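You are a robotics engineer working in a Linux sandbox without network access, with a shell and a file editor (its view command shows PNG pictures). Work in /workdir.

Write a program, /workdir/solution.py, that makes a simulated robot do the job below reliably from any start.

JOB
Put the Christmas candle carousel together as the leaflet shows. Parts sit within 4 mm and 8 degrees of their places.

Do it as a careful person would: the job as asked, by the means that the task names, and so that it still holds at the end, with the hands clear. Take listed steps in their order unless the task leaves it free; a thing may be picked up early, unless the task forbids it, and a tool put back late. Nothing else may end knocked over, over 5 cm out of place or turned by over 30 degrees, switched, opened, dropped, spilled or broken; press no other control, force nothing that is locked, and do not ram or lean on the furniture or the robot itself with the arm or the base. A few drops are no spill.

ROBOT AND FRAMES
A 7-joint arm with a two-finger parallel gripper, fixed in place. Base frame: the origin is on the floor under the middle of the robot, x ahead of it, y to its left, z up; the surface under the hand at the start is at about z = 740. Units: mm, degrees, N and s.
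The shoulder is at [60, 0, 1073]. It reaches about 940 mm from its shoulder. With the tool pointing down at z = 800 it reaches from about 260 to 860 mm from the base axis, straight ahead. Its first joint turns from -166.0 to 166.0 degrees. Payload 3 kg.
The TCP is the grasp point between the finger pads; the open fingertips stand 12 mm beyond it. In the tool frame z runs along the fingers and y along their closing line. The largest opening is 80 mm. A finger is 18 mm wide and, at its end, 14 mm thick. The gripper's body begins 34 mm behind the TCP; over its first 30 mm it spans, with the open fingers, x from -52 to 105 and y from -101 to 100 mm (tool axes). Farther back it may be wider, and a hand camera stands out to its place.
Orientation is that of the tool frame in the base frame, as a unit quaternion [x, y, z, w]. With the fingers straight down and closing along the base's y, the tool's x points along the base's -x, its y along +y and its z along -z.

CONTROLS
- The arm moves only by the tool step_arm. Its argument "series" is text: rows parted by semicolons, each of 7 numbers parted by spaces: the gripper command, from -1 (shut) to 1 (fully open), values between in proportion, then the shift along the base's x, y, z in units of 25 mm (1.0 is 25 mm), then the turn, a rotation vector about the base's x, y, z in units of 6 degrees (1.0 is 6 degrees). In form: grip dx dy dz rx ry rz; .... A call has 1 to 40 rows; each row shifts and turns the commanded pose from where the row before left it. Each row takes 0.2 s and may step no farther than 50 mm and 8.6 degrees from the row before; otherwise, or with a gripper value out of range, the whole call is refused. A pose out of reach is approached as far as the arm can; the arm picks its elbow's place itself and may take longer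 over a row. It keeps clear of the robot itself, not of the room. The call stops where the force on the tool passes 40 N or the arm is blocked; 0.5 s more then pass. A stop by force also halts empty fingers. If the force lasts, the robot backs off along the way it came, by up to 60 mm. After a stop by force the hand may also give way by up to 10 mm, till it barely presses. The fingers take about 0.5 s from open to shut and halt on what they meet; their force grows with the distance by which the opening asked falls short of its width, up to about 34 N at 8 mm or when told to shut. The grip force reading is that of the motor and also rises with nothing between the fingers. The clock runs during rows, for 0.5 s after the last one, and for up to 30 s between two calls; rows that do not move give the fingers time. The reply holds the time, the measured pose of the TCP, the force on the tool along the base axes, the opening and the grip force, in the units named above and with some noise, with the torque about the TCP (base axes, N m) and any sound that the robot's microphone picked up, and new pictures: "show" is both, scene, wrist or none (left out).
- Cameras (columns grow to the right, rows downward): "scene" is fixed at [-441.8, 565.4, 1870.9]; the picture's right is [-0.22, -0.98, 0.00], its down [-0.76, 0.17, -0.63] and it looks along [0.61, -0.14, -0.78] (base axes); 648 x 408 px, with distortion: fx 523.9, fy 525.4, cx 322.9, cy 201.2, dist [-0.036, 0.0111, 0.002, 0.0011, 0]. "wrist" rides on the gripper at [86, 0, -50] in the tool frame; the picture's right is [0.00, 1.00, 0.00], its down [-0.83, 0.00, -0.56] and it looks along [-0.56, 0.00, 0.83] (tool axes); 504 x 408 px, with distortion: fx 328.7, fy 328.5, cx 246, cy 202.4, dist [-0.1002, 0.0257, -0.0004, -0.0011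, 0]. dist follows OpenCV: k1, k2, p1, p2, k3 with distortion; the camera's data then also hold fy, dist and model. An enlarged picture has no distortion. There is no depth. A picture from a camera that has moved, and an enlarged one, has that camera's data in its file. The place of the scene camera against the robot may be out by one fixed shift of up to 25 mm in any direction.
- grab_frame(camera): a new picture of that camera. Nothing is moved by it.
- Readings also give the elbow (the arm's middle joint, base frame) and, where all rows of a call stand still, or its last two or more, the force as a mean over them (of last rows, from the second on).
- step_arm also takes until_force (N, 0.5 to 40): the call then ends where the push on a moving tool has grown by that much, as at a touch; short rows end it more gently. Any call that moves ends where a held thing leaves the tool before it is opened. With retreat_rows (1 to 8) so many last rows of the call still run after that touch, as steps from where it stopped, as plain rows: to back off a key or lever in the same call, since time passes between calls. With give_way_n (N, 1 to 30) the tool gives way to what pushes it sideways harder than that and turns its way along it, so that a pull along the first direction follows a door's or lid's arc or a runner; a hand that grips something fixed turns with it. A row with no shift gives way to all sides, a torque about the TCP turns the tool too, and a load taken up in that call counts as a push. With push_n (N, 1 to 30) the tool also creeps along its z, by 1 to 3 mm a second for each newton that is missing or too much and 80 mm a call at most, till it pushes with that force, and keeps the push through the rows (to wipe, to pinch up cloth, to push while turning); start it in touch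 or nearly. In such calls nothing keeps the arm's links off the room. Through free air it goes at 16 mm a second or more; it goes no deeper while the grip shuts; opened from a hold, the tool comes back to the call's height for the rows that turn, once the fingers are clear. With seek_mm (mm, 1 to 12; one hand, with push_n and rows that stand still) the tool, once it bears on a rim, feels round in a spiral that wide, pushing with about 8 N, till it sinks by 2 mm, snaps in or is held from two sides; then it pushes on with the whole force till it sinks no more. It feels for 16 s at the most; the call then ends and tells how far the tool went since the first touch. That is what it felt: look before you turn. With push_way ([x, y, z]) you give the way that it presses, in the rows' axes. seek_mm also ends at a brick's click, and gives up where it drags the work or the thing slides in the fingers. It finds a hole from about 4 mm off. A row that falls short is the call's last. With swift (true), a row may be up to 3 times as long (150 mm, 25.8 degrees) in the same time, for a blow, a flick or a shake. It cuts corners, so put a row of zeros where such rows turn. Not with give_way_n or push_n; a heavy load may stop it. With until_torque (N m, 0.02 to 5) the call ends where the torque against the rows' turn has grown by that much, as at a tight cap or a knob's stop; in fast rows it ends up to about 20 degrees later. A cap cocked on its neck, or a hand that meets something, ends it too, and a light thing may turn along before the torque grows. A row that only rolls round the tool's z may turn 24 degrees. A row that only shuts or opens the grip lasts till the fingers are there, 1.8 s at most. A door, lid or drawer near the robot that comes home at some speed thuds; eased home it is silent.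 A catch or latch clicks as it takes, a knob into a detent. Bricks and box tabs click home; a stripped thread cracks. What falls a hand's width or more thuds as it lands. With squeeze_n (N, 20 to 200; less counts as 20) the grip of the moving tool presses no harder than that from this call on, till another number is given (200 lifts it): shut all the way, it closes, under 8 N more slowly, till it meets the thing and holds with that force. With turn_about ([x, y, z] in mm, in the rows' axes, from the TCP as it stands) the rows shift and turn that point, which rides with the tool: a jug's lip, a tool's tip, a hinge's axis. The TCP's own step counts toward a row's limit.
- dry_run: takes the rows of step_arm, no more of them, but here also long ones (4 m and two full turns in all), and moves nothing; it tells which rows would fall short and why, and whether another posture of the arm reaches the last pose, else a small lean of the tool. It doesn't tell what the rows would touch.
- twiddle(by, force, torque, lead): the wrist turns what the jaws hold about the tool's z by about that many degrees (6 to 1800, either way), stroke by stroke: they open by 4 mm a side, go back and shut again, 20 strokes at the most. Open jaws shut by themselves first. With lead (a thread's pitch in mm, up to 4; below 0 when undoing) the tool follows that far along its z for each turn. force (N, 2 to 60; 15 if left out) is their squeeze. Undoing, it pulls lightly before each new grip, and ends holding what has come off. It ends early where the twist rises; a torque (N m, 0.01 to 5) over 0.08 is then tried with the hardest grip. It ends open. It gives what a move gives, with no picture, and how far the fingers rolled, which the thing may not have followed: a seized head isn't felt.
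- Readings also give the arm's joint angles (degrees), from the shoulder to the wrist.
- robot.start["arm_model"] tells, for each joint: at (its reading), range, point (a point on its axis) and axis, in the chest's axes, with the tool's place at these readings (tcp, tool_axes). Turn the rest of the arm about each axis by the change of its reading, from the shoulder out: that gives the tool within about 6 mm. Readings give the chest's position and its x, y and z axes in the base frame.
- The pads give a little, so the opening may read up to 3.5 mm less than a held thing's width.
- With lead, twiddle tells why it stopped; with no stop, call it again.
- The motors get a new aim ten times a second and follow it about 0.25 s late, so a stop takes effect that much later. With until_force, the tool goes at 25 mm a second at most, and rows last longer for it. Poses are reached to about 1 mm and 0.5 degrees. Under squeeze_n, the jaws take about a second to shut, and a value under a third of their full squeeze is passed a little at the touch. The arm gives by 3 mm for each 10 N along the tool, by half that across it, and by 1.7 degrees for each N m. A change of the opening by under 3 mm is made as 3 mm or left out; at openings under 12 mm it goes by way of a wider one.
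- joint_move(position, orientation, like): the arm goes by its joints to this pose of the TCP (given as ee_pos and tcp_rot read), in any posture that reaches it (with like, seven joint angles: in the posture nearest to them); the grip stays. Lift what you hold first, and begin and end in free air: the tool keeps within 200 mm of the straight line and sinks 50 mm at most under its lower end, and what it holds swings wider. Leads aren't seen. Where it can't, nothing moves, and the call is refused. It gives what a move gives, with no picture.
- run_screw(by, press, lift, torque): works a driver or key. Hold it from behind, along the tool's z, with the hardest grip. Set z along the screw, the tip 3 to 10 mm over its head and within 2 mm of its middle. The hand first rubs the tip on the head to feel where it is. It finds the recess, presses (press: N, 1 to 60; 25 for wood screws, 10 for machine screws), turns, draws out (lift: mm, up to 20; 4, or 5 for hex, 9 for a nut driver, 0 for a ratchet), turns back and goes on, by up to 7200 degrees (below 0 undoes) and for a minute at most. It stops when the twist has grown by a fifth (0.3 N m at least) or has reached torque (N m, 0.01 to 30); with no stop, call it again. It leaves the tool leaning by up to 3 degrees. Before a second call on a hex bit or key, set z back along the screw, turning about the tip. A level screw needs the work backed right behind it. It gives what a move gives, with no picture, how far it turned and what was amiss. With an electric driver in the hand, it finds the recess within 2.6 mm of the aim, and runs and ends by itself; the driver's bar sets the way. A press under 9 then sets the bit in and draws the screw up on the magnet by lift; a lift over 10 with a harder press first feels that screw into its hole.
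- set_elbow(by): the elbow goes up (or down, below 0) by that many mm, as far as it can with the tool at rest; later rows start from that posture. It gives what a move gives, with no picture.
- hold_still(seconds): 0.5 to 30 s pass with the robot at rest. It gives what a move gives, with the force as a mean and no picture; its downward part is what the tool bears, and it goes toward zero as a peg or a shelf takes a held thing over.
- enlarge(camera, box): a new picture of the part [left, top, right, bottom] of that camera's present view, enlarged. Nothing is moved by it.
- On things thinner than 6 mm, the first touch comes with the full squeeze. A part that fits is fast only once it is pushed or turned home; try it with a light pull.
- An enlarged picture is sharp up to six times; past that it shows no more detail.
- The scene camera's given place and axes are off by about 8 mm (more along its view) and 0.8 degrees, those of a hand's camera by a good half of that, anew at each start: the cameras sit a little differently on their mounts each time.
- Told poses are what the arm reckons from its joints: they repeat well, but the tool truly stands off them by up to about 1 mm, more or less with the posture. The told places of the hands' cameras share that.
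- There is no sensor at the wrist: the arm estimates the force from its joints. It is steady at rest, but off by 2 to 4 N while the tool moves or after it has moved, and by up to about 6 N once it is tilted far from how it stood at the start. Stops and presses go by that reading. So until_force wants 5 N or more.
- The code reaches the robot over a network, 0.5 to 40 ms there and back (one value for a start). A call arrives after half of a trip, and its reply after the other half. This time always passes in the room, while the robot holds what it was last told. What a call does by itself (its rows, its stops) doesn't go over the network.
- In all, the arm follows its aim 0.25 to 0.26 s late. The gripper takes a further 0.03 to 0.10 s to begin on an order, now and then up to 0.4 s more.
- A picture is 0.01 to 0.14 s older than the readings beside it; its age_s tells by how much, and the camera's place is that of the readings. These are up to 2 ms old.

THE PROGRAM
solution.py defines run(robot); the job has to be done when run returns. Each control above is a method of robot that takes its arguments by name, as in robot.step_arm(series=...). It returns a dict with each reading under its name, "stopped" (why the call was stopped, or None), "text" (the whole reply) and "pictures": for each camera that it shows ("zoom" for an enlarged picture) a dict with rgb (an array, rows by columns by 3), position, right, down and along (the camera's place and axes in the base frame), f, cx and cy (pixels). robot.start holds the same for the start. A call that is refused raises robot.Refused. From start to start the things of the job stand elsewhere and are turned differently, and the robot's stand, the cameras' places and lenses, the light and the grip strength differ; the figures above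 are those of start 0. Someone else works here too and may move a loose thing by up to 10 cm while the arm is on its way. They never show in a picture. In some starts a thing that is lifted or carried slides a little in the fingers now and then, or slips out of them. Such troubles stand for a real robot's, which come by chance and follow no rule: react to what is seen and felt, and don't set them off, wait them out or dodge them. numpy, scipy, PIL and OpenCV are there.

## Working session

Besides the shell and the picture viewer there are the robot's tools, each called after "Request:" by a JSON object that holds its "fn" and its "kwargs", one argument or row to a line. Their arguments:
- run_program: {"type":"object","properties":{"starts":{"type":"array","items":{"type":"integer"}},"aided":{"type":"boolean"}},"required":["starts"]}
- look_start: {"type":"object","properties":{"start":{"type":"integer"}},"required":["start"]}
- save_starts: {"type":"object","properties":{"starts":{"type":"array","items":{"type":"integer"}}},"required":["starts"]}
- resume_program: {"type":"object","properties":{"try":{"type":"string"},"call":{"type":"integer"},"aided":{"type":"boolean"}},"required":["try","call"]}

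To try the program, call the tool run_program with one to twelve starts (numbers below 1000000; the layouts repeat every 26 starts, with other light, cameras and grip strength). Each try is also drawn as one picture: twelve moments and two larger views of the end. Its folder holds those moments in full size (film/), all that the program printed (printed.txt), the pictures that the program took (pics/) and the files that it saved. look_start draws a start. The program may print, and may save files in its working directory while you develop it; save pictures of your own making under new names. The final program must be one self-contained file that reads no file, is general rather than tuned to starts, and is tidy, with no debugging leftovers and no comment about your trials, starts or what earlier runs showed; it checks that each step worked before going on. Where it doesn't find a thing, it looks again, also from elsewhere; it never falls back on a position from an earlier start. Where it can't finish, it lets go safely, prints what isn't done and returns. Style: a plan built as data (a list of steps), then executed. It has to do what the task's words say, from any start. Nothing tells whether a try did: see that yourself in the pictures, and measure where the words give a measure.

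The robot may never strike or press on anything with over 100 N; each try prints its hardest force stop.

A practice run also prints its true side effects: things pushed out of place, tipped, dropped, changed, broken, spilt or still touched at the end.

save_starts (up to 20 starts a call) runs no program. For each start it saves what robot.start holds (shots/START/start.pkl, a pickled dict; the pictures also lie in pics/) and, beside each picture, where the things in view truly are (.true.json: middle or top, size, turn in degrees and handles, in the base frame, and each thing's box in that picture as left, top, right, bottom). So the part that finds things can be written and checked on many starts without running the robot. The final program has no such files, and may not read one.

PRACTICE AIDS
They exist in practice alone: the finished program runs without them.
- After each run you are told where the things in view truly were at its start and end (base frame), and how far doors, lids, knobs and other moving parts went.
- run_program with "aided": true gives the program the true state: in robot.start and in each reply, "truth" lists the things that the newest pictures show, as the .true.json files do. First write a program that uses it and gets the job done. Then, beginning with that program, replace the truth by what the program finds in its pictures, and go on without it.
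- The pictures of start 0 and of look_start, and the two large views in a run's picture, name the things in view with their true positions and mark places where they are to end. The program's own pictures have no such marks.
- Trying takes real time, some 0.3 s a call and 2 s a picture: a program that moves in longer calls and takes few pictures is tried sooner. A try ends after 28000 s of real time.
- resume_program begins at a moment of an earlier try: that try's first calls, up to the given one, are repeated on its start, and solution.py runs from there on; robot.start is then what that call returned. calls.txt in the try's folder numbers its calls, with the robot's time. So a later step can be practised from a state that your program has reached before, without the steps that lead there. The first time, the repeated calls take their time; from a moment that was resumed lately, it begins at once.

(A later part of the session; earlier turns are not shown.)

Request:
{"fn": "run_program", "kwargs": {
  "starts": [38,64,40,41,51,26,28,35,37,31,33,48],
  "aided": true
}}

```text
start 38: the program ran to its end; ended at 915 s after 712 calls; force stops 0; side effects: none; picture: runs/024_start38/film.png
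truly, at the start (base frame, mm): carousel base middle [534.0, 357.0, 768.0], turned -46.0 degrees; carousel turntable middle [485.0, 602.0, 813.0], turned -120.0 degrees; wooden tree middle [573.0, 698.0, 769.0], turned 24.0 degrees; wooden tree middle [623.0, 577.0, 769.0], turned -6.0 degrees; wooden snowman middle [474.0, 213.0, 764.0], turned 150.0 degrees; carousel post middle [254.0, 587.0, 811.0], turned -41.0 degrees; carousel candle middle [338.0, 513.0, 781.0], turned -41.0 degrees; carousel post middle [296.0, 550.0, 811.0], turned -41.0 degrees; carousel candle middle [379.0, 477.0, 781.0], turned -41.0 degrees; carousel bridge middle [236.0, 460.0, 746.0], turned -64.0 degrees; fan hub middle [806.0, 290.0, 762.0], turned 125.0 degrees; fan vane middle [771.0, -57.0, 751.0], turned -14.0 degrees; fan vane middle [689.0, 442.0, 752.0], turned -124.0 degrees; fan vane middle [927.0, 182.0, 752.0], turned -77.0 degrees; fan vane middle [786.0, 158.0, 764.0], turned 40.0 degrees; fan vane middle [654.0, 29.0, 752.0], turned 127.0 degrees
truly, at the end (base frame, mm): carousel base middle [534.0, 357.0, 768.0], turned -46.0 degrees; carousel turntable middle [534.0, 357.0, 837.0], turned -106.0 degrees; wooden tree middle [501.0, 348.0, 801.0], turned -52.0 degrees; wooden tree middle [543.0, 389.0, 801.0], turned -157.0 degrees; wooden snowman middle [558.0, 332.0, 796.0], turned 104.0 degrees; carousel post middle [585.0, 303.0, 813.0], turned -121.0 degrees; carousel candle middle [590.0, 411.0, 799.0], turned -16.0 degrees; carousel post middle [482.0, 410.0, 813.0], turned -17.0 degrees; carousel candle middle [478.0, 303.0, 799.0], turned -89.0 degrees; carousel bridge middle [533.0, 357.0, 857.0], turned 134.0 degrees; fan hub middle [534.0, 357.0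, 907.0], turned 134.0 degrees; fan vane middle [492.0, 399.0, 904.0], turned 134.0 degrees; fan vane middle [575.0, 315.0, 904.0], turned -46.0 degrees; fan vane middle [550.0, 414.0, 904.0], turned 74.0 degrees; fan vane middle [591.0, 371.0, 904.0], turned 14.0 degrees; fan vane middle [518.0, 300.0, 904.0], turned -106.0 degrees
 712 END cpu 162.12 wall 1555.84 | ['The carousel is put together.'] | flags: ['296 something has been moved']

start 64: the program ran to its end; ended at 822 s after 653 calls; force stops 0; side effects: none; picture: runs/024_start64/film.png
truly, at the start (base frame, mm): carousel base middle [534.0, 357.0, 768.0], turned -46.0 degrees; carousel turntable middle [485.0, 602.0, 813.0], turned -120.0 degrees; wooden tree middle [573.0, 698.0, 769.0], turned 24.0 degrees; wooden tree middle [623.0, 577.0, 769.0], turned -6.0 degrees; wooden snowman middle [474.0, 213.0, 764.0], turned 150.0 degrees; carousel post middle [254.0, 587.0, 811.0], turned -41.0 degrees; carousel candle middle [338.0, 513.0, 781.0], turned -41.0 degrees; carousel post middle [296.0, 550.0, 811.0], turned -41.0 degrees; carousel candle middle [379.0, 477.0, 781.0], turned -41.0 degrees; carousel bridge middle [236.0, 460.0, 746.0], turned -64.0 degrees; fan hub middle [806.0, 290.0, 762.0], turned 125.0 degrees; fan vane middle [771.0, -57.0, 751.0], turned -14.0 degrees; fan vane middle [689.0, 442.0, 752.0], turned -124.0 degrees; fan vane middle [927.0, 182.0, 752.0], turned -77.0 degrees; fan vane middle [786.0, 158.0, 764.0], turned 40.0 degrees; fan vane middle [654.0, 29.0, 752.0], turned 127.0 degrees
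truly, at the end (base frame, mm): carousel base middle [534.0, 357.0, 768.0], turned -46.0 degrees; carousel turntable middle [534.0, 356.0, 837.0], turned -106.0 degrees; wooden tree middle [501.0, 348.0, 801.0], turned -52.0 degrees; wooden tree middle [543.0, 389.0, 801.0], turned -158.0 degrees; wooden snowman middle [558.0, 332.0, 796.0], turned 103.0 degrees; carousel post middle [586.0, 303.0, 813.0], turned -121.0 degrees; carousel candle middle [590.0, 410.0, 799.0], turned -16.0 degrees; carousel post middle [483.0, 410.0, 813.0], turned -17.0 degrees; carousel candle middle [477.0, 302.0, 799.0], turned -76.0 degrees; carousel bridge middle [534.0, 356.0, 857.0], turned -46.0 degrees; fan hub middle [534.0, 357.0, 907.0], turned 134.0 degrees; fan vane middle [493.0, 399.0, 904.0], turned 134.0 degrees; fan vane middle [575.0, 314.0, 904.0], turned -46.0 degrees; fan vane middle [551.0, 413.0, 904.0], turned 74.0 degrees; fan vane middle [592.0, 370.0, 904.0], turned 14.0 degrees; fan vane middle [517.0, 300.0, 904.0], turned -106.0 degrees
 653 END cpu 138.78 wall 1414.66 | ['The carousel is put together.'] | flags: []

start 40: the program ran to its end; ended at 871 s after 673 calls; force stops 0; side effects: none; picture: runs/024_start40/film.png
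truly, at the start (base frame, mm): carousel base middle [413.0, 469.0, 768.0], turned -128.0 degrees; carousel turntable middle [360.0, 698.0, 813.0], turned 29.0 degrees; wooden tree middle [54.0, 571.0, 769.0], turned -47.0 degrees; wooden tree middle [253.0, 736.0, 769.0], turned -44.0 degrees; wooden snowman middle [508.0, 242.0, 764.0], turned -141.0 degrees; carousel post middle [80.0, 689.0, 811.0], turned -46.0 degrees; carousel candle middle [157.0, 610.0, 781.0], turned -46.0 degrees; carousel post middle [118.0, 650.0, 811.0], turned -46.0 degrees; carousel candle middle [196.0, 570.0, 781.0], turned -46.0 degrees; carousel bridge middle [183.0, 460.0, 746.0], turned 148.0 degrees; fan hub middle [439.0, 147.0, 762.0], turned 67.0 degrees; fan vane middle [693.0, 408.0, 752.0], turned -141.0 degrees; fan vane middle [793.0, 90.0, 752.0], turned -53.0 degrees; fan vane middle [505.0, 614.0, 752.0], turned 120.0 degrees; fan vane middle [645.0, 479.0, 751.0], turned -37.0 degrees; fan vane middle [755.0, 344.0, 752.0], turned -98.0 degrees
truly, at the end (base frame, mm): carousel base middle [412.0, 468.0, 768.0], turned -128.0 degrees; carousel turntable middle [412.0, 468.0, 837.0], turned 52.0 degrees; wooden tree middle [400.0, 500.0, 801.0], turned -41.0 degrees; wooden tree middle [391.0, 442.0, 801.0], turned 127.0 degrees; wooden snowman middle [447.0, 463.0, 796.0], turned -149.0 degrees; carousel post middle [367.0, 410.0, 813.0], turned -83.0 degrees; carousel candle middle [474.0, 421.0, 799.0], turned -22.0 degrees; carousel post middle [457.0, 527.0, 813.0], turned -53.0 degrees; carousel candle middle [351.0, 516.0, 799.0], turned -22.0 degrees; carousel bridge middle [412.0, 468.0, 857.0], turned 53.0 degrees; fan hub middle [413.0, 469.0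, 907.0], turned 112.0 degrees; fan vane middle [376.0, 422.0, 904.0], turned -128.0 degrees; fan vane middle [354.0, 477.0, 905.0], turned 172.0 degrees; fan vane middle [449.0, 515.0, 904.0], turned 52.0 degrees; fan vane middle [471.0, 460.0, 904.0], turned -8.0 degrees; fan vane middle [435.0, 414.0, 906.0], turned -68.0 degrees
 673 END cpu 149.68 wall 1487.62 | ['The carousel is put together.'] | flags: []

start 41: the program ran to its end; ended at 1109 s after 399 calls; force stops 0; side effects: none; picture: runs/024_start41/film.png
truly, at the start (base frame, mm): carousel base middle [430.0, 396.0, 768.0], turned -45.0 degrees; carousel turntable middle [352.0, 614.0, 813.0], turned 88.0 degrees; wooden tree middle [219.0, 803.0, 769.0], turned -26.0 degrees; wooden tree middle [234.0, 694.0, 769.0], turned 31.0 degrees; wooden snowman middle [467.0, 223.0, 764.0], turned 154.0 degrees; carousel post middle [144.0, 636.0, 811.0], turned -48.0 degrees; carousel candle middle [218.0, 553.0, 781.0], turned -48.0 degrees; carousel post middle [181.0, 595.0, 811.0], turned -48.0 degrees; carousel candle middle [255.0, 512.0, 781.0], turned -48.0 degrees; carousel bridge middle [96.0, 485.0, 746.0], turned -34.0 degrees; fan hub middle [573.0, 10.0, 762.0], turned -135.0 degrees; fan vane middle [665.0, 306.0, 751.0], turned 37.0 degrees; fan vane middle [848.0, 301.0, 752.0], turned -48.0 degrees; fan vane middle [540.0, 517.0, 752.0], turned 129.0 degrees; fan vane middle [519.0, 118.0, 752.0], turned -57.0 degrees; fan vane middle [833.0, 124.0, 752.0], turned 90.0 degrees
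truly, at the end (base frame, mm): carousel base middle [430.0, 396.0, 768.0], turned -45.0 degrees; carousel turntable middle [430.0, 395.0, 837.0], turned 16.0 degrees; wooden tree middle [438.0, 428.0, 801.0], turned 139.0 degrees; wooden tree middle [285.0, 728.0, 751.0], turned 113.0 degrees; wooden snowman middle [455.0, 372.0, 796.0], turned 109.0 degrees; carousel post middle [144.0, 636.0, 811.0], turned -48.0 degrees; carousel candle middle [218.0, 553.0, 781.0], turned -48.0 degrees; carousel post middle [181.0, 595.0, 811.0], turned -48.0 degrees; carousel candle middle [255.0, 512.0, 781.0], turned -48.0 degrees; carousel bridge middle [96.0, 485.0, 746.0], turned -34.0 degrees; fan hub middle [573.0, 10.0, 762.0], turned -135.0 degrees; fan vane middle [654.0, 370.0, 751.0], turned -152.0 degrees; fan vane middle [-18.0, 687.0, 751.0], turned -91.0 degrees; fan vane middle [519.0, 118.0, 752.0], turned -57.0 degrees; fan vane middle [719.0, 246.0, 751.0], turned 170.0 degrees; post holder middle [200.0, 574.0, 755.0], turned -48.0 degrees
 399 END cpu 699.68 wall 2033.11 | ['Not done: tree, candle, post, bridge, hub, vane'] | flags: ['184 the tree slipped out of the fingers', '185 STOP joint_move the held thing left th', '185 the arm was stopped on its way', '199 the tree is not where it was', '213 the tree is not where it was', '250 no tree can be taken']

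start 51: the program ran to its end; ended at 927 s after 701 calls; force stops 0; side effects: none; picture: runs/024_start51/film.png
truly, at the start (base frame, mm): carousel base middle [513.0, 452.0, 768.0], turned 49.0 degrees; carousel turntable middle [378.0, 659.0, 813.0], turned -125.0 degrees; wooden tree middle [389.0, 830.0, 769.0], turned 37.0 degrees; wooden tree middle [87.0, 599.0, 769.0], turned -80.0 degrees; wooden snowman middle [458.0, 301.0, 764.0], turned -99.0 degrees; carousel post middle [148.0, 642.0, 811.0], turned -46.0 degrees; carousel candle middle [225.0, 562.0, 781.0], turned -46.0 degrees; carousel post middle [186.0, 602.0, 811.0], turned -46.0 degrees; carousel candle middle [262.0, 522.0, 781.0], turned -46.0 degrees; carousel bridge middle [234.0, 429.0, 746.0], turned -35.0 degrees; fan hub middle [625.0, 140.0, 762.0], turned -178.0 degrees; fan vane middle [696.0, 47.0, 752.0], turned 154.0 degrees; fan vane middle [728.0, 420.0, 752.0], turned -11.0 degrees; fan vane middle [525.0, 215.0, 752.0], turned -144.0 degrees; fan vane middle [765.0, 286.0, 751.0], turned -72.0 degrees; fan vane middle [806.0, 200.0, 764.0], turned 39.0 degrees
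truly, at the end (base frame, mm): carousel base middle [513.0, 450.0, 768.0], turned 46.0 degrees; carousel turntable middle [513.0, 450.0, 837.0], turned 169.0 degrees; wooden tree middle [547.0, 444.0, 801.0], turned 145.0 degrees; wooden tree middle [501.0, 482.0, 801.0], turned -167.0 degrees; wooden snowman middle [491.0, 424.0, 796.0], turned 70.0 degrees; carousel post middle [564.0, 503.0, 813.0], turned -119.0 degrees; carousel candle middle [457.0, 504.0, 799.0], turned 63.0 degrees; carousel post middle [462.0, 396.0, 813.0], turned -76.0 degrees; carousel candle middle [569.0, 396.0, 799.0], turned -112.0 degrees; carousel bridge middle [512.0, 450.0, 857.0], turned -134.0 degrees; fan hub middle [513.0, 450.0, 907.0], turned -132.0 degrees; fan vane middle [531.0, 394.0, 904.0], turned -72.0 degrees; fan vane middle [495.0, 507.0, 904.0], turned 108.0 degrees; fan vane middle [473.0, 407.0, 904.0], turned -132.0 degrees; fan vane middle [571.0, 438.0, 904.0], turned -12.0 degrees; fan vane middle [552.0, 494.0, 904.0], turned 48.0 degrees
 701 END cpu 144.79 wall 1573.45 | ['The carousel is put together.'] | flags: ['179 something has been moved', '290 STOP step_arm stopped in row 3: it san']

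start 26: the program ran to its end; ended at 871 s after 673 calls; force stops 0; side effects: none; picture: runs/024_start26/film.png
truly, at the start (base frame, mm): carousel base middle [488.0, 354.0, 768.0], turned -45.0 degrees; carousel turntable middle [335.0, 612.0, 813.0], turned -127.0 degrees; wooden tree middle [490.0, 669.0, 769.0], turned 39.0 degrees; wooden tree middle [100.0, 499.0, 769.0], turned -123.0 degrees; wooden snowman middle [676.0, 4.0, 764.0], turned 131.0 degrees; carousel post middle [196.0, 568.0, 811.0], turned -45.0 degrees; carousel candle middle [274.0, 489.0, 781.0], turned -45.0 degrees; carousel post middle [235.0, 529.0, 811.0], turned -45.0 degrees; carousel candle middle [313.0, 450.0, 781.0], turned -45.0 degrees; carousel bridge middle [241.0, 389.0, 746.0], turned 142.0 degrees; fan hub middle [541.0, 108.0, 762.0], turned 83.0 degrees; fan vane middle [623.0, 434.0, 752.0], turned -41.0 degrees; fan vane middle [655.0, 199.0, 764.0], turned 46.0 degrees; fan vane middle [416.0, 149.0, 752.0], turned 137.0 degrees; fan vane middle [742.0, 287.0, 751.0], turned 158.0 degrees; fan vane middle [830.0, 164.0, 752.0], turned -26.0 degrees
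truly, at the end (base frame, mm): carousel base middle [488.0, 354.0, 768.0], turned -45.0 degrees; carousel turntable middle [488.0, 353.0, 837.0], turned -103.0 degrees; wooden tree middle [455.0, 343.0, 801.0], turned 41.0 degrees; wooden tree middle [495.0, 386.0, 801.0], turned -151.0 degrees; wooden snowman middle [513.0, 330.0, 796.0], turned 57.0 degrees; carousel post middle [540.0, 301.0, 813.0], turned -120.0 degrees; carousel candle middle [544.0, 408.0, 799.0], turned -13.0 degrees; carousel post middle [436.0, 406.0, 813.0], turned -30.0 degrees; carousel candle middle [432.0, 299.0, 799.0], turned -89.0 degrees; carousel bridge middle [488.0, 354.0, 857.0], turned 135.0 degrees; fan hub middle [488.0, 353.0, 907.0], turned 133.0 degrees; fan vane middle [430.0, 340.0, 904.0], turned -167.0 degrees; fan vane middle [545.0, 367.0, 904.0], turned 13.0 degrees; fan vane middle [528.0, 310.0, 904.0], turned -47.0 degrees; fan vane middle [447.0, 396.0, 904.0], turned 133.0 degrees; fan vane middle [471.0, 297.0, 904.0], turned -107.0 degrees
 673 END cpu 146.78 wall 1423.19 | ['The carousel is put together.'] | flags: []

start 28: the program ran to its end; ended at 859 s after 667 calls; force stops 0; side effects: none; picture: runs/024_start28/film.png
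truly, at the start (base frame, mm): carousel base middle [404.0, 457.0, 768.0], turned -45.0 degrees; carousel turntable middle [324.0, 688.0, 813.0], turned 37.0 degrees; wooden tree middle [236.0, 803.0, 769.0], turned -129.0 degrees; wooden tree middle [194.0, 674.0, 769.0], turned -83.0 degrees; wooden snowman middle [513.0, 173.0, 764.0], turned -100.0 degrees; carousel post middle [115.0, 627.0, 811.0], turned -60.0 degrees; carousel candle middle [169.0, 530.0, 781.0], turned -60.0 degrees; carousel post middle [142.0, 579.0, 811.0], turned -60.0 degrees; carousel candle middle [196.0, 482.0, 781.0], turned -60.0 degrees; carousel bridge middle [95.0, 470.0, 746.0], turned 136.0 degrees; fan hub middle [238.0, 375.0, 762.0], turned 172.0 degrees; fan vane middle [567.0, 82.0, 752.0], turned 5.0 degrees; fan vane middle [428.0, 241.0, 752.0], turned -37.0 degrees; fan vane middle [624.0, 459.0, 752.0], turned 46.0 degrees; fan vane middle [802.0, 263.0, 752.0], turned -2.0 degrees; fan vane middle [817.0, 112.0, 752.0], turned 158.0 degrees
truly, at the end (base frame, mm): carousel base middle [404.0, 457.0, 768.0], turned -45.0 degrees; carousel turntable middle [404.0, 457.0, 837.0], turned 15.0 degrees; wooden tree middle [371.0, 448.0, 801.0], turned 171.0 degrees; wooden tree middle [413.0, 490.0, 801.0], turned -129.0 degrees; wooden snowman middle [428.0, 432.0, 796.0], turned -131.0 degrees; carousel post middle [352.0, 510.0, 813.0], turned -61.0 degrees; carousel candle middle [459.0, 511.0, 799.0], turned 30.0 degrees; carousel post middle [455.0, 404.0, 813.0], turned -46.0 degrees; carousel candle middle [348.0, 402.0, 799.0], turned -76.0 degrees; carousel bridge middle [404.0, 457.0, 857.0], turned 135.0 degrees; fan hub middle [404.0, 457.0, 907.0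], turned 138.0 degrees; fan vane middle [460.0, 475.0, 904.0], turned 18.0 degrees; fan vane middle [448.0, 417.0, 904.0], turned -42.0 degrees; fan vane middle [392.0, 399.0, 904.0], turned -102.0 degrees; fan vane middle [361.0, 497.0, 904.0], turned 138.0 degrees; fan vane middle [417.0, 515.0, 904.0], turned 78.0 degrees
 667 END cpu 132.07 wall 1340.87 | ['The carousel is put together.'] | flags: ['343 something has been moved', '453 something has been moved', '570 the vane could not be gripped']

start 35: the program ran to its end; ended at 2072 s after 1459 calls; force stops 0; side effects: none; picture: runs/024_start35/film.png
truly, at the start (base frame, mm): carousel base middle [537.0, 385.0, 768.0], turned 136.0 degrees; carousel turntable middle [449.0, 554.0, 813.0], turned -50.0 degrees; wooden tree middle [392.0, 685.0, 769.0], turned 175.0 degrees; wooden tree middle [165.0, 681.0, 769.0], turned -81.0 degrees; wooden snowman middle [898.0, 279.0, 764.0], turned 76.0 degrees; carousel post middle [273.0, 583.0, 811.0], turned -44.0 degrees; carousel candle middle [352.0, 505.0, 781.0], turned -44.0 degrees; carousel post middle [312.0, 544.0, 811.0], turned -44.0 degrees; carousel candle middle [392.0, 467.0, 781.0], turned -44.0 degrees; carousel bridge middle [215.0, 472.0, 746.0], turned -19.0 degrees; fan hub middle [468.0, 218.0, 762.0], turned 170.0 degrees; fan vane middle [759.0, 285.0, 752.0], turned 15.0 degrees; fan vane middle [848.0, 190.0, 751.0], turned 127.0 degrees; fan vane middle [568.0, 99.0, 752.0], turned -74.0 degrees; fan vane middle [768.0, -66.0, 752.0], turned 85.0 degrees; fan vane middle [590.0, 187.0, 752.0], turned 128.0 degrees
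truly, at the end (base frame, mm): carousel base middle [537.0, 385.0, 768.0], turned 136.0 degrees; carousel turntable middle [537.0, 385.0, 837.0], turned -103.0 degrees; wooden tree middle [563.0, 361.0, 801.0], turned -83.0 degrees; wooden tree middle [545.0, 418.0, 801.0], turned -119.0 degrees; wooden snowman middle [505.0, 374.0, 796.0], turned 34.0 degrees; carousel post middle [591.0, 334.0, 813.0], turned -119.0 degrees; carousel post middle [484.0, 436.0, 813.0], turned -102.0 degrees; carousel candle middle [484.0, 328.0, 799.0], turned -72.0 degrees; carousel bridge middle [538.0, 384.0, 857.0], turned -44.0 degrees; fan hub middle [537.0, 384.0, 908.0], turned -164.0 degrees; fan vane middle [551.0, 442.0, 907.0], turned 76.0 degrees; fan vane middle [826.0, 70.0, 758.0], turned 128.0 degrees; fan vane middle [523.0, 327.0, 903.0], turned -104.0 degrees; fan vane middle [481.0, 368.0, 903.0], turned -164.0 degrees; fan vane middle [580.0, 344.0, 903.0], turned -44.0 degrees; fan vane middle [699.0, 26.0, 752.0], turned 77.0 degrees
1459 END cpu 601.64 wall 3666.58 | ['Not done: vane'] | flags: ['64 something has been moved', '78 something has been moved', '195 STOP joint_move the held thing left th', '195 SOUND heard: thud', '196 the tree slipped out of the fingers', '223 there is no place for the tree']

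start 37: the program ran to its end; ended at 992 s after 753 calls; force stops 0; side effects: none; picture: runs/024_start37/film.png
truly, at the start (base frame, mm): carousel base middle [407.0, 418.0, 768.0], turned -45.0 degrees; carousel turntable middle [296.0, 629.0, 813.0], turned -59.0 degrees; wooden tree middle [550.0, 502.0, 769.0], turned 177.0 degrees; wooden tree middle [471.0, 575.0, 769.0], turned 3.0 degrees; wooden snowman middle [814.0, 277.0, 764.0], turned -58.0 degrees; carousel post middle [92.0, 626.0, 811.0], turned -33.0 degrees; carousel candle middle [185.0, 565.0, 781.0], turned -33.0 degrees; carousel post middle [138.0, 596.0, 811.0], turned -33.0 degrees; carousel candle middle [231.0, 535.0, 781.0], turned -33.0 degrees; carousel bridge middle [336.0, 792.0, 746.0], turned -46.0 degrees; fan hub middle [434.0, 185.0, 762.0], turned 52.0 degrees; fan vane middle [275.0, 310.0, 751.0], turned -121.0 degrees; fan vane middle [633.0, 398.0, 751.0], turned 14.0 degrees; fan vane middle [718.0, 323.0, 752.0], turned -97.0 degrees; fan vane middle [843.0, 103.0, 752.0], turned 54.0 degrees; fan vane middle [640.0, 44.0, 752.0], turned -63.0 degrees
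truly, at the end (base frame, mm): carousel base middle [406.0, 417.0, 768.0], turned -45.0 degrees; carousel turntable middle [406.0, 417.0, 837.0], turned -105.0 degrees; wooden tree middle [416.0, 450.0, 801.0], turned -123.0 degrees; wooden tree middle [374.0, 408.0, 801.0], turned 108.0 degrees; wooden snowman middle [431.0, 393.0, 796.0], turned 152.0 degrees; carousel post middle [354.0, 470.0, 813.0], turned -30.0 degrees; carousel candle middle [462.0, 472.0, 799.0], turned 45.0 degrees; carousel post middle [459.0, 365.0, 813.0], turned -121.0 degrees; carousel candle middle [351.0, 362.0, 799.0], turned -74.0 degrees; carousel bridge middle [407.0, 417.0, 857.0], turned 135.0 degrees; fan hub middle [406.0, 417.0, 907.0], turned 78.0 degrees; fan vane middle [363.0, 457.0, 904.0], turned 138.0 degrees; fan vane middle [419.0, 475.0, 904.0], turned 78.0 degrees; fan vane middle [394.0, 360.0, 904.0], turned -102.0 degrees; fan vane middle [350.0, 399.0, 904.0], turned -162.0 degrees; fan vane middle [463.0, 435.0, 904.0], turned 18.0 degrees
 753 END cpu 176.44 wall 1624.96 | ['The carousel is put together.'] | flags: ['59 REFUSED joint_move it found no way ther', '611 something has been moved']

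start 31: the program ran to its end; ended at 895 s after 595 calls; force stops 0; side effects: none; picture: runs/024_start31/film.png
truly, at the start (base frame, mm): carousel base middle [544.0, 362.0, 768.0], turned -44.0 degrees; carousel turntable middle [528.0, 669.0, 813.0], turned -94.0 degrees; wooden tree middle [173.0, 550.0, 769.0], turned 154.0 degrees; wooden tree middle [396.0, 585.0, 769.0], turned 170.0 degrees; wooden snowman middle [824.0, 209.0, 764.0], turned 164.0 degrees; carousel post middle [262.0, 567.0, 811.0], turned -44.0 degrees; carousel candle middle [341.0, 489.0, 781.0], turned -44.0 degrees; carousel post middle [301.0, 528.0, 811.0], turned -44.0 degrees; carousel candle middle [381.0, 451.0, 781.0], turned -44.0 degrees; carousel bridge middle [278.0, 413.0, 746.0], turned 143.0 degrees; fan hub middle [584.0, 126.0, 762.0], turned -90.0 degrees; fan vane middle [772.0, 337.0, 752.0], turned 96.0 degrees; fan vane middle [482.0, 174.0, 752.0], turned -177.0 degrees; fan vane middle [716.0, 76.0, 751.0], turned -54.0 degrees; fan vane middle [907.0, -68.0, 751.0], turned 6.0 degrees; fan vane middle [732.0, -44.0, 752.0], turned -149.0 degrees
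truly, at the end (base frame, mm): carousel base middle [544.0, 362.0, 768.0], turned -44.0 degrees; carousel turntable middle [544.0, 362.0, 837.0], turned -102.0 degrees; wooden tree middle [512.0, 352.0, 801.0], turned -174.0 degrees; wooden tree middle [551.0, 395.0, 801.0], turned 142.0 degrees; wooden snowman middle [569.0, 339.0, 796.0], turned 31.0 degrees; carousel post middle [598.0, 312.0, 813.0], turned -118.0 degrees; carousel candle middle [598.0, 418.0, 799.0], turned -13.0 degrees; carousel post middle [490.0, 413.0, 813.0], turned -103.0 degrees; carousel candle middle [490.0, 306.0, 799.0], turned -87.0 degrees; carousel bridge middle [295.0, 435.0, 754.0], turned 129.0 degrees; fan hub middle [584.0, 126.0, 762.0], turned -90.0 degrees; fan vane middle [772.0, 337.0, 752.0], turned 96.0 degrees; fan vane middle [333.0, 656.0, 751.0], turned -121.0 degrees; fan vane middle [464.0, 590.0, 752.0], turned -3.0 degrees; fan vane middle [169.0, 688.0, 751.0], turned -115.0 degrees; fan vane middle [732.0, -44.0, 752.0], turned -149.0 degrees
 595 END cpu 253.09 wall 1563.85 | ['Not done: bridge, hub, vane'] | flags: ['350 STOP step_arm stopped in row 5: the he', '351 the bridge slipped out of the fingers', '419 no bridge can be taken', '528 no bridge can be taken', '539 no bridge can be taken', '548 no bridge can be taken']

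start 33: the program ran to its end; ended at 928 s after 721 calls; force stops 0; side effects: none; picture: runs/024_start33/film.png
truly, at the start (base frame, mm): carousel base middle [417.0, 417.0, 768.0], turned -45.0 degrees; carousel turntable middle [429.0, 647.0, 813.0], turned 45.0 degrees; wooden tree middle [280.0, 739.0, 769.0], turned -97.0 degrees; wooden tree middle [252.0, 609.0, 769.0], turned -30.0 degrees; wooden snowman middle [344.0, 268.0, 764.0], turned -178.0 degrees; carousel post middle [106.0, 643.0, 811.0], turned -43.0 degrees; carousel candle middle [187.0, 567.0, 781.0], turned -43.0 degrees; carousel post middle [146.0, 605.0, 811.0], turned -43.0 degrees; carousel candle middle [227.0, 529.0, 781.0], turned -43.0 degrees; carousel bridge middle [121.0, 502.0, 746.0], turned -34.0 degrees; fan hub middle [230.0, 368.0, 762.0], turned -101.0 degrees; fan vane middle [426.0, 224.0, 752.0], turned 39.0 degrees; fan vane middle [603.0, 98.0, 752.0], turned 140.0 degrees; fan vane middle [613.0, 487.0, 752.0], turned -122.0 degrees; fan vane middle [804.0, 140.0, 751.0], turned -17.0 degrees; fan vane middle [746.0, 346.0, 752.0], turned 59.0 degrees
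truly, at the end (base frame, mm): carousel base middle [417.0, 417.0, 768.0], turned -45.0 degrees; carousel turntable middle [417.0, 417.0, 837.0], turned 16.0 degrees; wooden tree middle [385.0, 407.0, 801.0], turned 67.0 degrees; wooden tree middle [426.0, 450.0, 801.0], turned -45.0 degrees; wooden snowman middle [442.0, 393.0, 796.0], turned 122.0 degrees; carousel post middle [469.0, 365.0, 813.0], turned -136.0 degrees; carousel candle middle [472.0, 472.0, 799.0], turned 45.0 degrees; carousel post middle [365.0, 470.0, 813.0], turned -30.0 degrees; carousel candle middle [362.0, 362.0, 799.0], turned -75.0 degrees; carousel bridge middle [417.0, 417.0, 857.0], turned -45.0 degrees; fan hub middle [417.0, 417.0, 907.0], turned -107.0 degrees; fan vane middle [360.0, 404.0, 904.0], turned -168.0 degrees; fan vane middle [475.0, 430.0, 904.0], turned 12.0 degrees; fan vane middle [400.0, 361.0, 904.0], turned -107.0 degrees; fan vane middle [378.0, 461.0, 904.0], turned 133.0 degrees; fan vane middle [435.0, 473.0, 904.0], turned 73.0 degrees
 721 END cpu 180.06 wall 1630.80 | ['The carousel is put together.'] | flags: ['79 STOP step_arm stopped in row 3: the hel', '80 the vane slipped out of the fingers', '124 the turntable could not be gripped', '604 something has been moved']

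start 48: the program ran to its end; ended at 826 s after 674 calls; force stops 0; side effects: none; picture: runs/024_start48/film.png
truly, at the start (base frame, mm): carousel base middle [413.0, 504.0, 768.0], turned -40.0 degrees; carousel turntable middle [267.0, 811.0, 813.0], turned 14.0 degrees; wooden tree middle [196.0, 519.0, 769.0], turned 168.0 degrees; wooden tree middle [15.0, 735.0, 769.0], turned 69.0 degrees; wooden snowman middle [502.0, 224.0, 764.0], turned -4.0 degrees; carousel post middle [110.0, 745.0, 811.0], turned -38.0 degrees; carousel candle middle [198.0, 677.0, 781.0], turned -38.0 degrees; carousel post middle [154.0, 711.0, 811.0], turned -38.0 degrees; carousel candle middle [242.0, 644.0, 781.0], turned -38.0 degrees; carousel bridge middle [259.0, 402.0, 746.0], turned -34.0 degrees; fan hub middle [388.0, 289.0, 762.0], turned -6.0 degrees; fan vane middle [636.0, 513.0, 751.0], turned 141.0 degrees; fan vane middle [641.0, 92.0, 752.0], turned 34.0 degrees; fan vane middle [879.0, 295.0, 752.0], turned -19.0 degrees; fan vane middle [686.0, 368.0, 751.0], turned -74.0 degrees; fan vane middle [798.0, 350.0, 752.0], turned -139.0 degrees
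truly, at the end (base frame, mm): carousel base middle [413.0, 504.0, 768.0], turned -40.0 degrees; carousel turntable middle [413.0, 503.0, 837.0], turned 22.0 degrees; wooden tree middle [418.0, 537.0, 801.0], turned 145.0 degrees; wooden tree middle [382.0, 491.0, 801.0], turned 121.0 degrees; wooden snowman middle [440.0, 482.0, 796.0], turned -44.0 degrees; carousel post middle [469.0, 456.0, 813.0], turned -114.0 degrees; carousel candle middle [463.0, 563.0, 799.0], turned 51.0 degrees; carousel post middle [356.0, 551.0, 813.0], turned -25.0 degrees; carousel candle middle [362.0, 444.0, 799.0], turned -69.0 degrees; carousel bridge middle [413.0, 504.0, 857.0], turned -40.0 degrees; fan hub middle [413.0, 504.0, 907.0], turned 23.0 degrees; fan vane middle [366.0, 539.0, 904.0], turned 143.0 degrees; fan vane middle [406.0, 445.0, 904.0], turned -97.0 degrees; fan vane middle [420.0, 562.0, 904.0], turned 83.0 degrees; fan vane middle [460.0, 468.0, 904.0], turned -37.0 degrees; fan vane middle [467.0, 527.0, 904.0], turned 23.0 degrees
 674 END cpu 132.33 wall 1365.19 | ['The carousel is put together.'] | flags: ['600 REFUSED joint_move it found no way the']
```

```bash
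cd /workdir/dev; F="grep -v -e seat.[0-9] -e sight.hub -e sight.base -e sight.turnt"; ./lg 024_start41 170 262 150 | $F | head -40; echo; ./lg 024_start31 335 530 150 | $F | grep -v -e 'sight vane' -e gripped | head -40
```

```text
 170   sight snowman (453.1 371.9 772.1|-14.6 0.8 0.3) 0.72 192
 170 move tree 24 2.40 (233.8 693.9 740.0|0.0 0.0 0.0) tool (233.8 693.9 771.0|-90.0 -12.0 180.0)
#33  177   sight tree (233.6 693.5 740.0|0.0 0.0 0.0) 0.71 134
 180   gripped 22.20 (234.1 694.0 771.9|-90.0 -12.2 -180.0)
#34  184 TROUBLE the tree slipped out of the fingers
 185 STOP joint_move the held thing left the tool; the commanded pose is now the measured one [233.8 693.3 841.1]
 185 TROUBLE the arm was stopped on its way
#35 #36 #37  195 follow (428.2 395.3 740.2|134.7 0.0 0.0) 0.78 442
 195 move tree 24 2.54 (273.1 724.9 740.0|0.0 0.0 0.0) tool (273.1 724.9 771.0|-150.0 -12.0 180.0)
#38  199   sight tree (273.5 724.6 740.0|0.0 0.0 0.0) 0.34 134
 199 TROUBLE the tree is not where it was
#39 #40 #41  209 follow (428.0 395.6 740.2|135.4 0.0 0.0) 0.79 271
 209 move tree 24 2.53 (271.9 725.3 740.0|0.0 0.0 0.0) tool (271.9 725.3 771.0|-150.0 -12.0 180.0)
#42  213   sight tree (267.4 725.5 740.0|0.0 0.0 0.0) 0.36 134
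 213 TROUBLE the tree is not where it was
#43 #44 #45  223 follow (427.6 395.8 740.2|135.1 0.0 0.0) 0.72 264
 223 move tree 24 2.91 (218.5 802.7 740.0|0.0 0.0 0.0) tool (218.5 802.7 771.0|60.0 -12.0 180.0)
#46  227   sight tree (218.7 803.1 740.0|0.0 0.0 0.0) 0.76 135
 230   gripped 21.50 (218.8 803.0 772.1|59.9 -12.0 -179.9)
 234   sight tree (219.4 803.9 808.7|-119.6 1.6 1.6) 0.80 117
#47  240   sight tree (436.5 428.6 817.4|45.4 -0.1 -0.3) 0.83 116
 243   sight tree (437.7 428.7 792.5|45.3 -0.1 -0.1) 0.85 117
 245   inserted -0.17 [0 0] [-1.8  0.2  0.3] (437.4 428.6 805.9|-135.6 -9.5 -177.8)
 250   sight tree (437.7 428.3 771.9|46.0 -0.4 0.4) 0.77 135
 250 TROUBLE no tree can be taken
#51 #52 #53  262 follow (428.0 395.9 740.2|134.4 0.0 0.0) 0.76 278
 262 TROUBLE no tree can be taken

 338   sight post (490.1 413.8 761.3|1.2 -0.3 0.0) 0.81 301
 338 move bridge 28 3.41 (278.1 412.8 740.0|142.9 0.0 0.0) tool (251.0 433.3 754.0|-37.1 0.0 180.0)
#63  342   sight bridge (277.5 412.6 740.0|143.1 0.0 0.0) 0.78 266
 349   sight bridge (276.7 413.1 809.3|143.0 -0.2 -0.7) 0.79 179
#64  350 STOP step_arm stopped in row 5: the held thing left the tool; the commanded pose is now the measured one [249.8 433.  946. ]
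 351 TROUBLE the bridge slipped out of the fingers
#65 #66 #67  361 follow (544.0 360.8 739.9|136.4 0.0 0.0) 0.77 1191
#68 #69 #70 #71 #72 #73 #74 #75  385 follow (544.2 361.3 739.9|136.4 0.0 0.0) 0.65 4242
#76 #77 #78 #79 #80 #81 #82 #83 #84 #85 #86  419 follow (544.2 361.8 739.9|136.4 0.0 0.0) 0.62 7448
 419 TROUBLE no bridge can be taken
#87 #88 #89  428 follow (546.8 363.1 739.9|136.9 0.0 0.0) 0.91 51
 428 move vane 9.40 3.37 (832.3 12.9 762.1|41.0 2.8 -0.1) tool (834.2 14.7 781.9|-138.9 0.0 -179.9)
 444   slid (1.1 0.3 0.7|0.3 0.7 -1.1) 0.77
#92  449 move vane 32 8.09 (658.2 -5.2 745.6|28.4 -9.3 -90.3) tool (658.1 -3.0 753.7|-151.6 0.0 -179.7)
 462   slid (1.9 1.7 0.3|-4.3 0.7 -0.3) 0.78
#95  472 move vane 32 9.13 (650.7 12.9 745.8|0.0 -9.4 -90.0) tool (651.6 14.9 753.5|180.0 0.0 180.0)
 476 move vane 2.40 12.57 (648.9 13.5 745.8|-2.6 -6.4 -80.2) tool (711.5 12.0 768.6|-168.0 -22.1 155.5)
 490   slid (1.4 -3.6 -7.4|0.1 -2.9 -14.3) 0.51
#99  500 move vane 2.40 8.61 (622.1 64.0 745.8|-30.0 -9.4 -90.0) tool (678.1 34.9 769.8|155.0 0.0 152.4)
 504 move vane 2.40 10.60 (622.7 62.8 745.7|-30.9 -6.0 -79.3) tool (678.3 31.4 767.0|153.8 0.0 156.6)
 517   slid (0.7 -3.2 -4.3|-0.5 -1.8 -13.9) 0.60
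 523   slid (3.2 15.9 8.6|-12.1 5.7 -0.2) 0.75
#103  528 TROUBLE no bridge can be taken
```

```bash
cd /workdir/dev && grep -E 'TROUBLE|STOP|move |unload|forget|SOUND' ../runs/024_start35/log.txt | cut -c1-135 | awk 'NR>=3' | head -100
```

```text
  74 unload (115.1 554.7 746.1|90.0 -9.4 -90.0)
  78 TROUBLE something has been moved
  88 unload (115.1 554.7 746.1|90.0 -9.4 -90.0)
  98 move turntable 8 0.13 (449.3 553.5 740.0|70.2 0.0 0.0) tool (449.3 553.5 865.0|-124.8 0.0 180.0)
 123 move snowman 21 5.48 (896.8 276.3 740.0|0.0 0.0 0.0) tool (896.8 276.3 778.0|15.0 -36.0 180.0)
 151 move tree 24 2.38 (165.2 679.8 740.0|0.0 0.0 0.0) tool (165.2 679.8 771.0|-105.0 -24.0 -180.0)
 180 move tree 24 2.85 (392.0 681.6 740.0|0.0 0.0 0.0) tool (392.0 681.6 771.0|-75.0 -12.0 180.0)
 195 STOP joint_move the held thing left the tool; the commanded pose is now the measured one [ 452.   585.6 1003.8]
 195 SOUND heard: thud
 196 TROUBLE the tree slipped out of the fingers
 206 forget vane (115.1 554.7 745.8|90.0 -9.4 -90.0)
 206 move tree 24 5.63 (483.7 658.8 755.8|82.2 81.6 -180.0) tool (479.7 629.6 758.4|-97.8 24.0 -180.0)
 223 TROUBLE there is no place for the tree
 234 unload (479.8 582.2 750.2|-126.0 70.1 -0.6)
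 243 move tree 24 0.94 (479.8 582.2 750.2|-126.0 70.1 -0.6) tool (462.9 558.5 766.8|-125.4 0.0 179.8)
 247 TROUBLE the tree is not where it was
 257 move tree 24 8.43 (468.8 578.9 755.8|70.8 81.6 -180.0) tool (459.1 551.1 758.4|-109.2 24.0 -180.0)
 285 move candle 14 0.09 (390.3 466.6 746.0|135.2 0.0 0.0) tool (390.3 466.6 794.0|-104.8 0.0 -180.0)
 314 move candle 14 0.33 (351.0 505.5 746.0|135.2 0.0 0.0) tool (351.0 505.5 794.0|165.2 0.0 180.0)
 342 move post 19 0.12 (272.9 584.1 758.5|135.2 0.0 0.0) tool (272.9 584.1 844.5|-104.8 0.0 -180.0)
 369 move post 19 0.16 (311.6 545.5 758.5|135.2 0.0 0.0) tool (311.6 545.5 844.5|-119.8 0.0 -180.0)
 395 move bridge 28 3.11 (212.9 472.7 740.0|159.9 0.0 0.0) tool (181.0 484.4 754.0|-20.1 0.0 180.0)
 420 move hub 58 2.60 (465.6 217.7 740.0|-10.4 0.0 0.0) tool (465.6 217.7 755.0|-160.4 0.0 -180.0)
 434 STOP step_arm stopped in row 3: the held thing left the tool; the commanded pose is now the measured one [467.8 219.2 905.4]
 434 SOUND heard: thud
 435 TROUBLE the hub slipped out of the fingers
 445 move hub 58 2.60 (468.4 209.6 740.0|50.1 0.0 0.0) tool (468.4 209.6 755.0|-159.9 0.0 -180.0)
 470 move vane 32 4.81 (764.7 -105.3 745.8|83.8 -9.4 -90.0) tool (762.9 -104.1 753.5|83.8 0.0 -180.0)
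 491 move vane 9.40 0.93 (846.5 38.7 754.4|127.7 0.0 -28.0) tool (836.4 33.4 775.6|127.7 0.0 152.0)
 495 TROUBLE something has been moved
 505 move vane 9.40 0.54 (846.2 40.0 754.9|131.1 -0.4 -28.6) tool (836.4 33.8 776.0|131.1 -0.4 151.4)
 531 move vane 32 4.43 (614.6 160.8 746.2|127.7 -9.5 -89.6) tool (612.5 160.4 753.8|127.8 0.0 -179.6)
 553 move vane 9.40 1.18 (847.4 40.4 754.4|127.7 0.0 -28.0) tool (837.2 35.1 775.6|127.7 0.0 152.0)
 579 move vane 32 5.20 (725.1 272.3 746.0|14.8 -9.2 -89.9) tool (724.4 274.2 755.2|-165.2 -12.0 179.9)
 602 move vane 9.40 0.78 (644.7 180.2 754.4|47.7 0.0 -28.0) tool (637.7 189.3 775.6|-132.3 0.0 -152.0)
 630 move vane 32 6.55 (553.6 135.0 746.0|-74.2 -9.4 -90.1) tool (555.8 134.6 753.6|-74.2 0.0 179.9)
 652 move vane 9.40 2.79 (847.4 40.4 754.4|127.7 0.0 -28.0) tool (837.2 35.1 775.6|127.7 0.0 152.0)
 663 unload (847.4 40.4 755.1|127.7 0.0 -28.0)
 673 move vane 9.40 2.79 (847.4 40.4 754.4|127.7 0.0 -28.0) tool (837.2 35.1 775.6|127.7 0.0 152.0)
 684 unload (850.4 41.0 755.1|127.7 0.0 -28.0)
 694 move vane 9.40 2.78 (850.4 41.0 754.4|127.7 0.0 -28.0) tool (840.2 35.7 775.6|127.7 0.0 152.0)
 705 unload (850.0 40.9 755.1|127.7 0.0 -28.0)
 715 move vane 9.40 2.78 (850.0 40.9 754.4|127.7 0.0 -28.0) tool (839.9 35.6 775.6|127.7 0.0 152.0)
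 726 unload (850.4 40.7 755.1|127.6 0.0 -28.0)
 736 move vane 9.40 2.78 (850.4 40.7 754.4|127.6 0.0 -28.0) tool (840.2 35.4 775.6|127.6 0.0 152.0)
 747 unload (850.3 40.9 755.1|127.7 0.0 -28.0)
 757 move vane 9.40 2.78 (850.3 40.9 754.4|127.7 0.0 -28.0) tool (840.2 35.6 775.6|127.7 0.0 152.0)
 768 unload (850.3 40.9 755.1|127.7 0.0 -28.0)
 778 move vane 9.40 2.78 (850.3 40.9 754.4|127.7 0.0 -28.0) tool (840.2 35.6 775.6|127.7 0.0 152.0)
 789 unload (850.3 41.2 755.1|127.7 0.0 -28.0)
 799 move vane 9.40 2.78 (850.3 41.2 754.4|127.7 0.0 -28.0) tool (840.1 35.9 775.6|127.7 0.0 152.0)
 810 unload (850.3 40.8 755.1|127.6 0.0 -28.0)
 820 move vane 9.40 2.78 (850.3 40.8 754.4|127.6 0.0 -28.0) tool (840.1 35.5 775.6|127.6 0.0 152.0)
 831 unload (850.3 41.1 755.1|127.7 0.0 -28.0)
 841 move vane 9.40 2.78 (850.3 41.1 754.4|127.7 0.0 -28.0) tool (840.1 35.8 775.6|127.7 0.0 152.0)
 852 unload (850.4 40.9 755.1|127.7 0.0 -28.0)
 862 move vane 9.40 2.78 (850.4 40.9 754.4|127.7 0.0 -28.0) tool (840.2 35.6 775.6|127.7 0.0 152.0)
 873 unload (850.3 40.9 755.1|127.6 0.0 -28.0)
 883 move vane 9.40 2.78 (850.3 40.9 754.4|127.6 0.0 -28.0) tool (840.2 35.6 775.6|127.6 0.0 152.0)
 909 move vane 32 6.88 (127.1 557.6 745.9|87.2 -9.3 -89.9) tool (125.2 558.7 753.5|-92.8 0.0 179.9)
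 932 move vane 9.40 2.93 (850.3 40.7 754.4|127.7 0.0 -28.0) tool (840.1 35.4 775.6|127.7 0.0 152.0)
 943 unload (850.4 40.8 755.1|127.7 -0.0 -28.0)
 953 move vane 9.40 2.93 (850.4 40.8 754.4|127.7 0.0 -28.0) tool (840.3 35.4 775.6|127.7 0.0 152.0)
 964 unload (850.5 40.9 755.1|127.7 0.0 -28.0)
 974 move vane 9.40 2.93 (850.5 40.9 754.4|127.7 0.0 -28.0) tool (840.3 35.6 775.6|127.7 0.0 152.0)
 985 unload (849.9 41.0 755.1|127.7 0.0 -28.0)
 995 move vane 9.40 2.93 (849.9 41.0 754.4|127.7 0.0 -28.0) tool (839.8 35.6 775.6|127.7 0.0 152.0)
1006 unload (850.5 40.9 755.1|127.7 0.0 -28.0)
1016 move vane 9.40 2.93 (850.5 40.9 754.4|127.7 0.0 -28.0) tool (840.4 35.6 775.6|127.7 0.0 152.0)
1027 unload (850.4 41.0 755.1|127.7 0.0 -28.0)
1037 move vane 9.40 2.93 (850.4 41.0 754.4|127.7 0.0 -28.0) tool (840.2 35.7 775.6|127.7 0.0 152.0)
1048 unload (850.3 40.7 755.1|127.7 0.0 -28.0)
1058 move vane 9.40 2.93 (850.3 40.7 754.4|127.7 0.0 -28.0) tool (840.2 35.4 775.6|127.7 -0.0 152.0)
1069 unload (850.2 41.0 755.1|127.7 0.0 -28.0)
1079 move vane 9.40 2.93 (850.2 41.0 754.4|127.7 0.0 -28.0) tool (840.1 35.7 775.6|127.7 0.0 152.0)
1090 unload (850.2 40.9 755.1|127.7 0.0 -28.0)
1100 move vane 9.40 2.93 (850.2 40.9 754.4|127.7 0.0 -28.0) tool (840.1 35.6 775.6|127.7 0.0 152.0)
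1111 unload (850.3 41.0 755.1|127.7 0.0 -28.0)
1121 move vane 9.40 2.93 (850.3 41.0 754.4|127.7 0.0 -28.0) tool (840.2 35.7 775.6|127.7 0.0 152.0)
1132 unload (850.3 40.8 755.1|127.7 0.0 -28.0)
1142 move vane 9.40 2.93 (850.3 40.8 754.4|127.7 0.0 -28.0) tool (840.1 35.5 775.6|127.7 0.0 152.0)
1153 unload (850.1 41.3 755.1|127.7 0.0 -28.0)
1163 move vane 9.40 2.93 (850.1 41.3 754.4|127.7 -0.0 -28.0) tool (840.0 36.0 775.6|127.7 0.0 152.0)
1174 unload (850.3 40.9 755.1|127.8 0.0 -28.0)
1184 move vane 9.40 2.93 (850.3 40.9 754.4|127.8 0.0 -28.0) tool (840.2 35.6 775.6|127.8 -0.0 152.0)
1195 unload (850.3 40.9 755.1|127.7 0.0 -28.0)
1205 move vane 9.40 2.93 (850.3 40.9 754.4|127.7 0.0 -28.0) tool (840.1 35.6 775.6|127.7 -0.0 152.0)
1216 unload (850.3 40.8 755.1|127.7 0.0 -28.0)
1226 move vane 9.40 2.93 (850.3 40.8 754.4|127.7 0.0 -28.0) tool (840.2 35.5 775.6|127.7 0.0 152.0)
1237 unload (850.3 40.9 755.1|127.7 0.0 -28.0)
1247 move vane 9.40 2.93 (850.3 40.9 754.4|127.7 0.0 -28.0) tool (840.2 35.6 775.6|127.7 -0.0 152.0)
1258 unload (850.1 40.9 755.1|127.7 0.0 -28.0)
1268 move vane 9.40 2.93 (850.1 40.9 754.4|127.7 0.0 -28.0) tool (839.9 35.6 775.6|127.7 0.0 152.0)
1279 unload (850.2 41.0 755.1|127.7 0.0 -28.0)
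1289 move vane 9.40 2.93 (850.2 41.0 754.4|127.7 0.0 -28.0) tool (840.1 35.7 775.6|127.7 0.0 152.0)
1300 unload (850.3 40.8 755.1|127.7 0.0 -28.0)
1310 move vane 9.40 2.93 (850.3 40.8 754.4|127.7 0.0 -28.0) tool (840.2 35.5 775.6|127.7 0.0 152.0)
1321 unload (850.1 41.0 755.1|127.7 0.0 -28.0)
1331 move vane 9.40 2.93 (850.1 41.0 754.4|127.7 0.0 -28.0) tool (840.0 35.6 775.6|127.7 0.0 152.0)
1342 unload (850.3 40.8 755.1|127.7 -0.0 -28.0)
```

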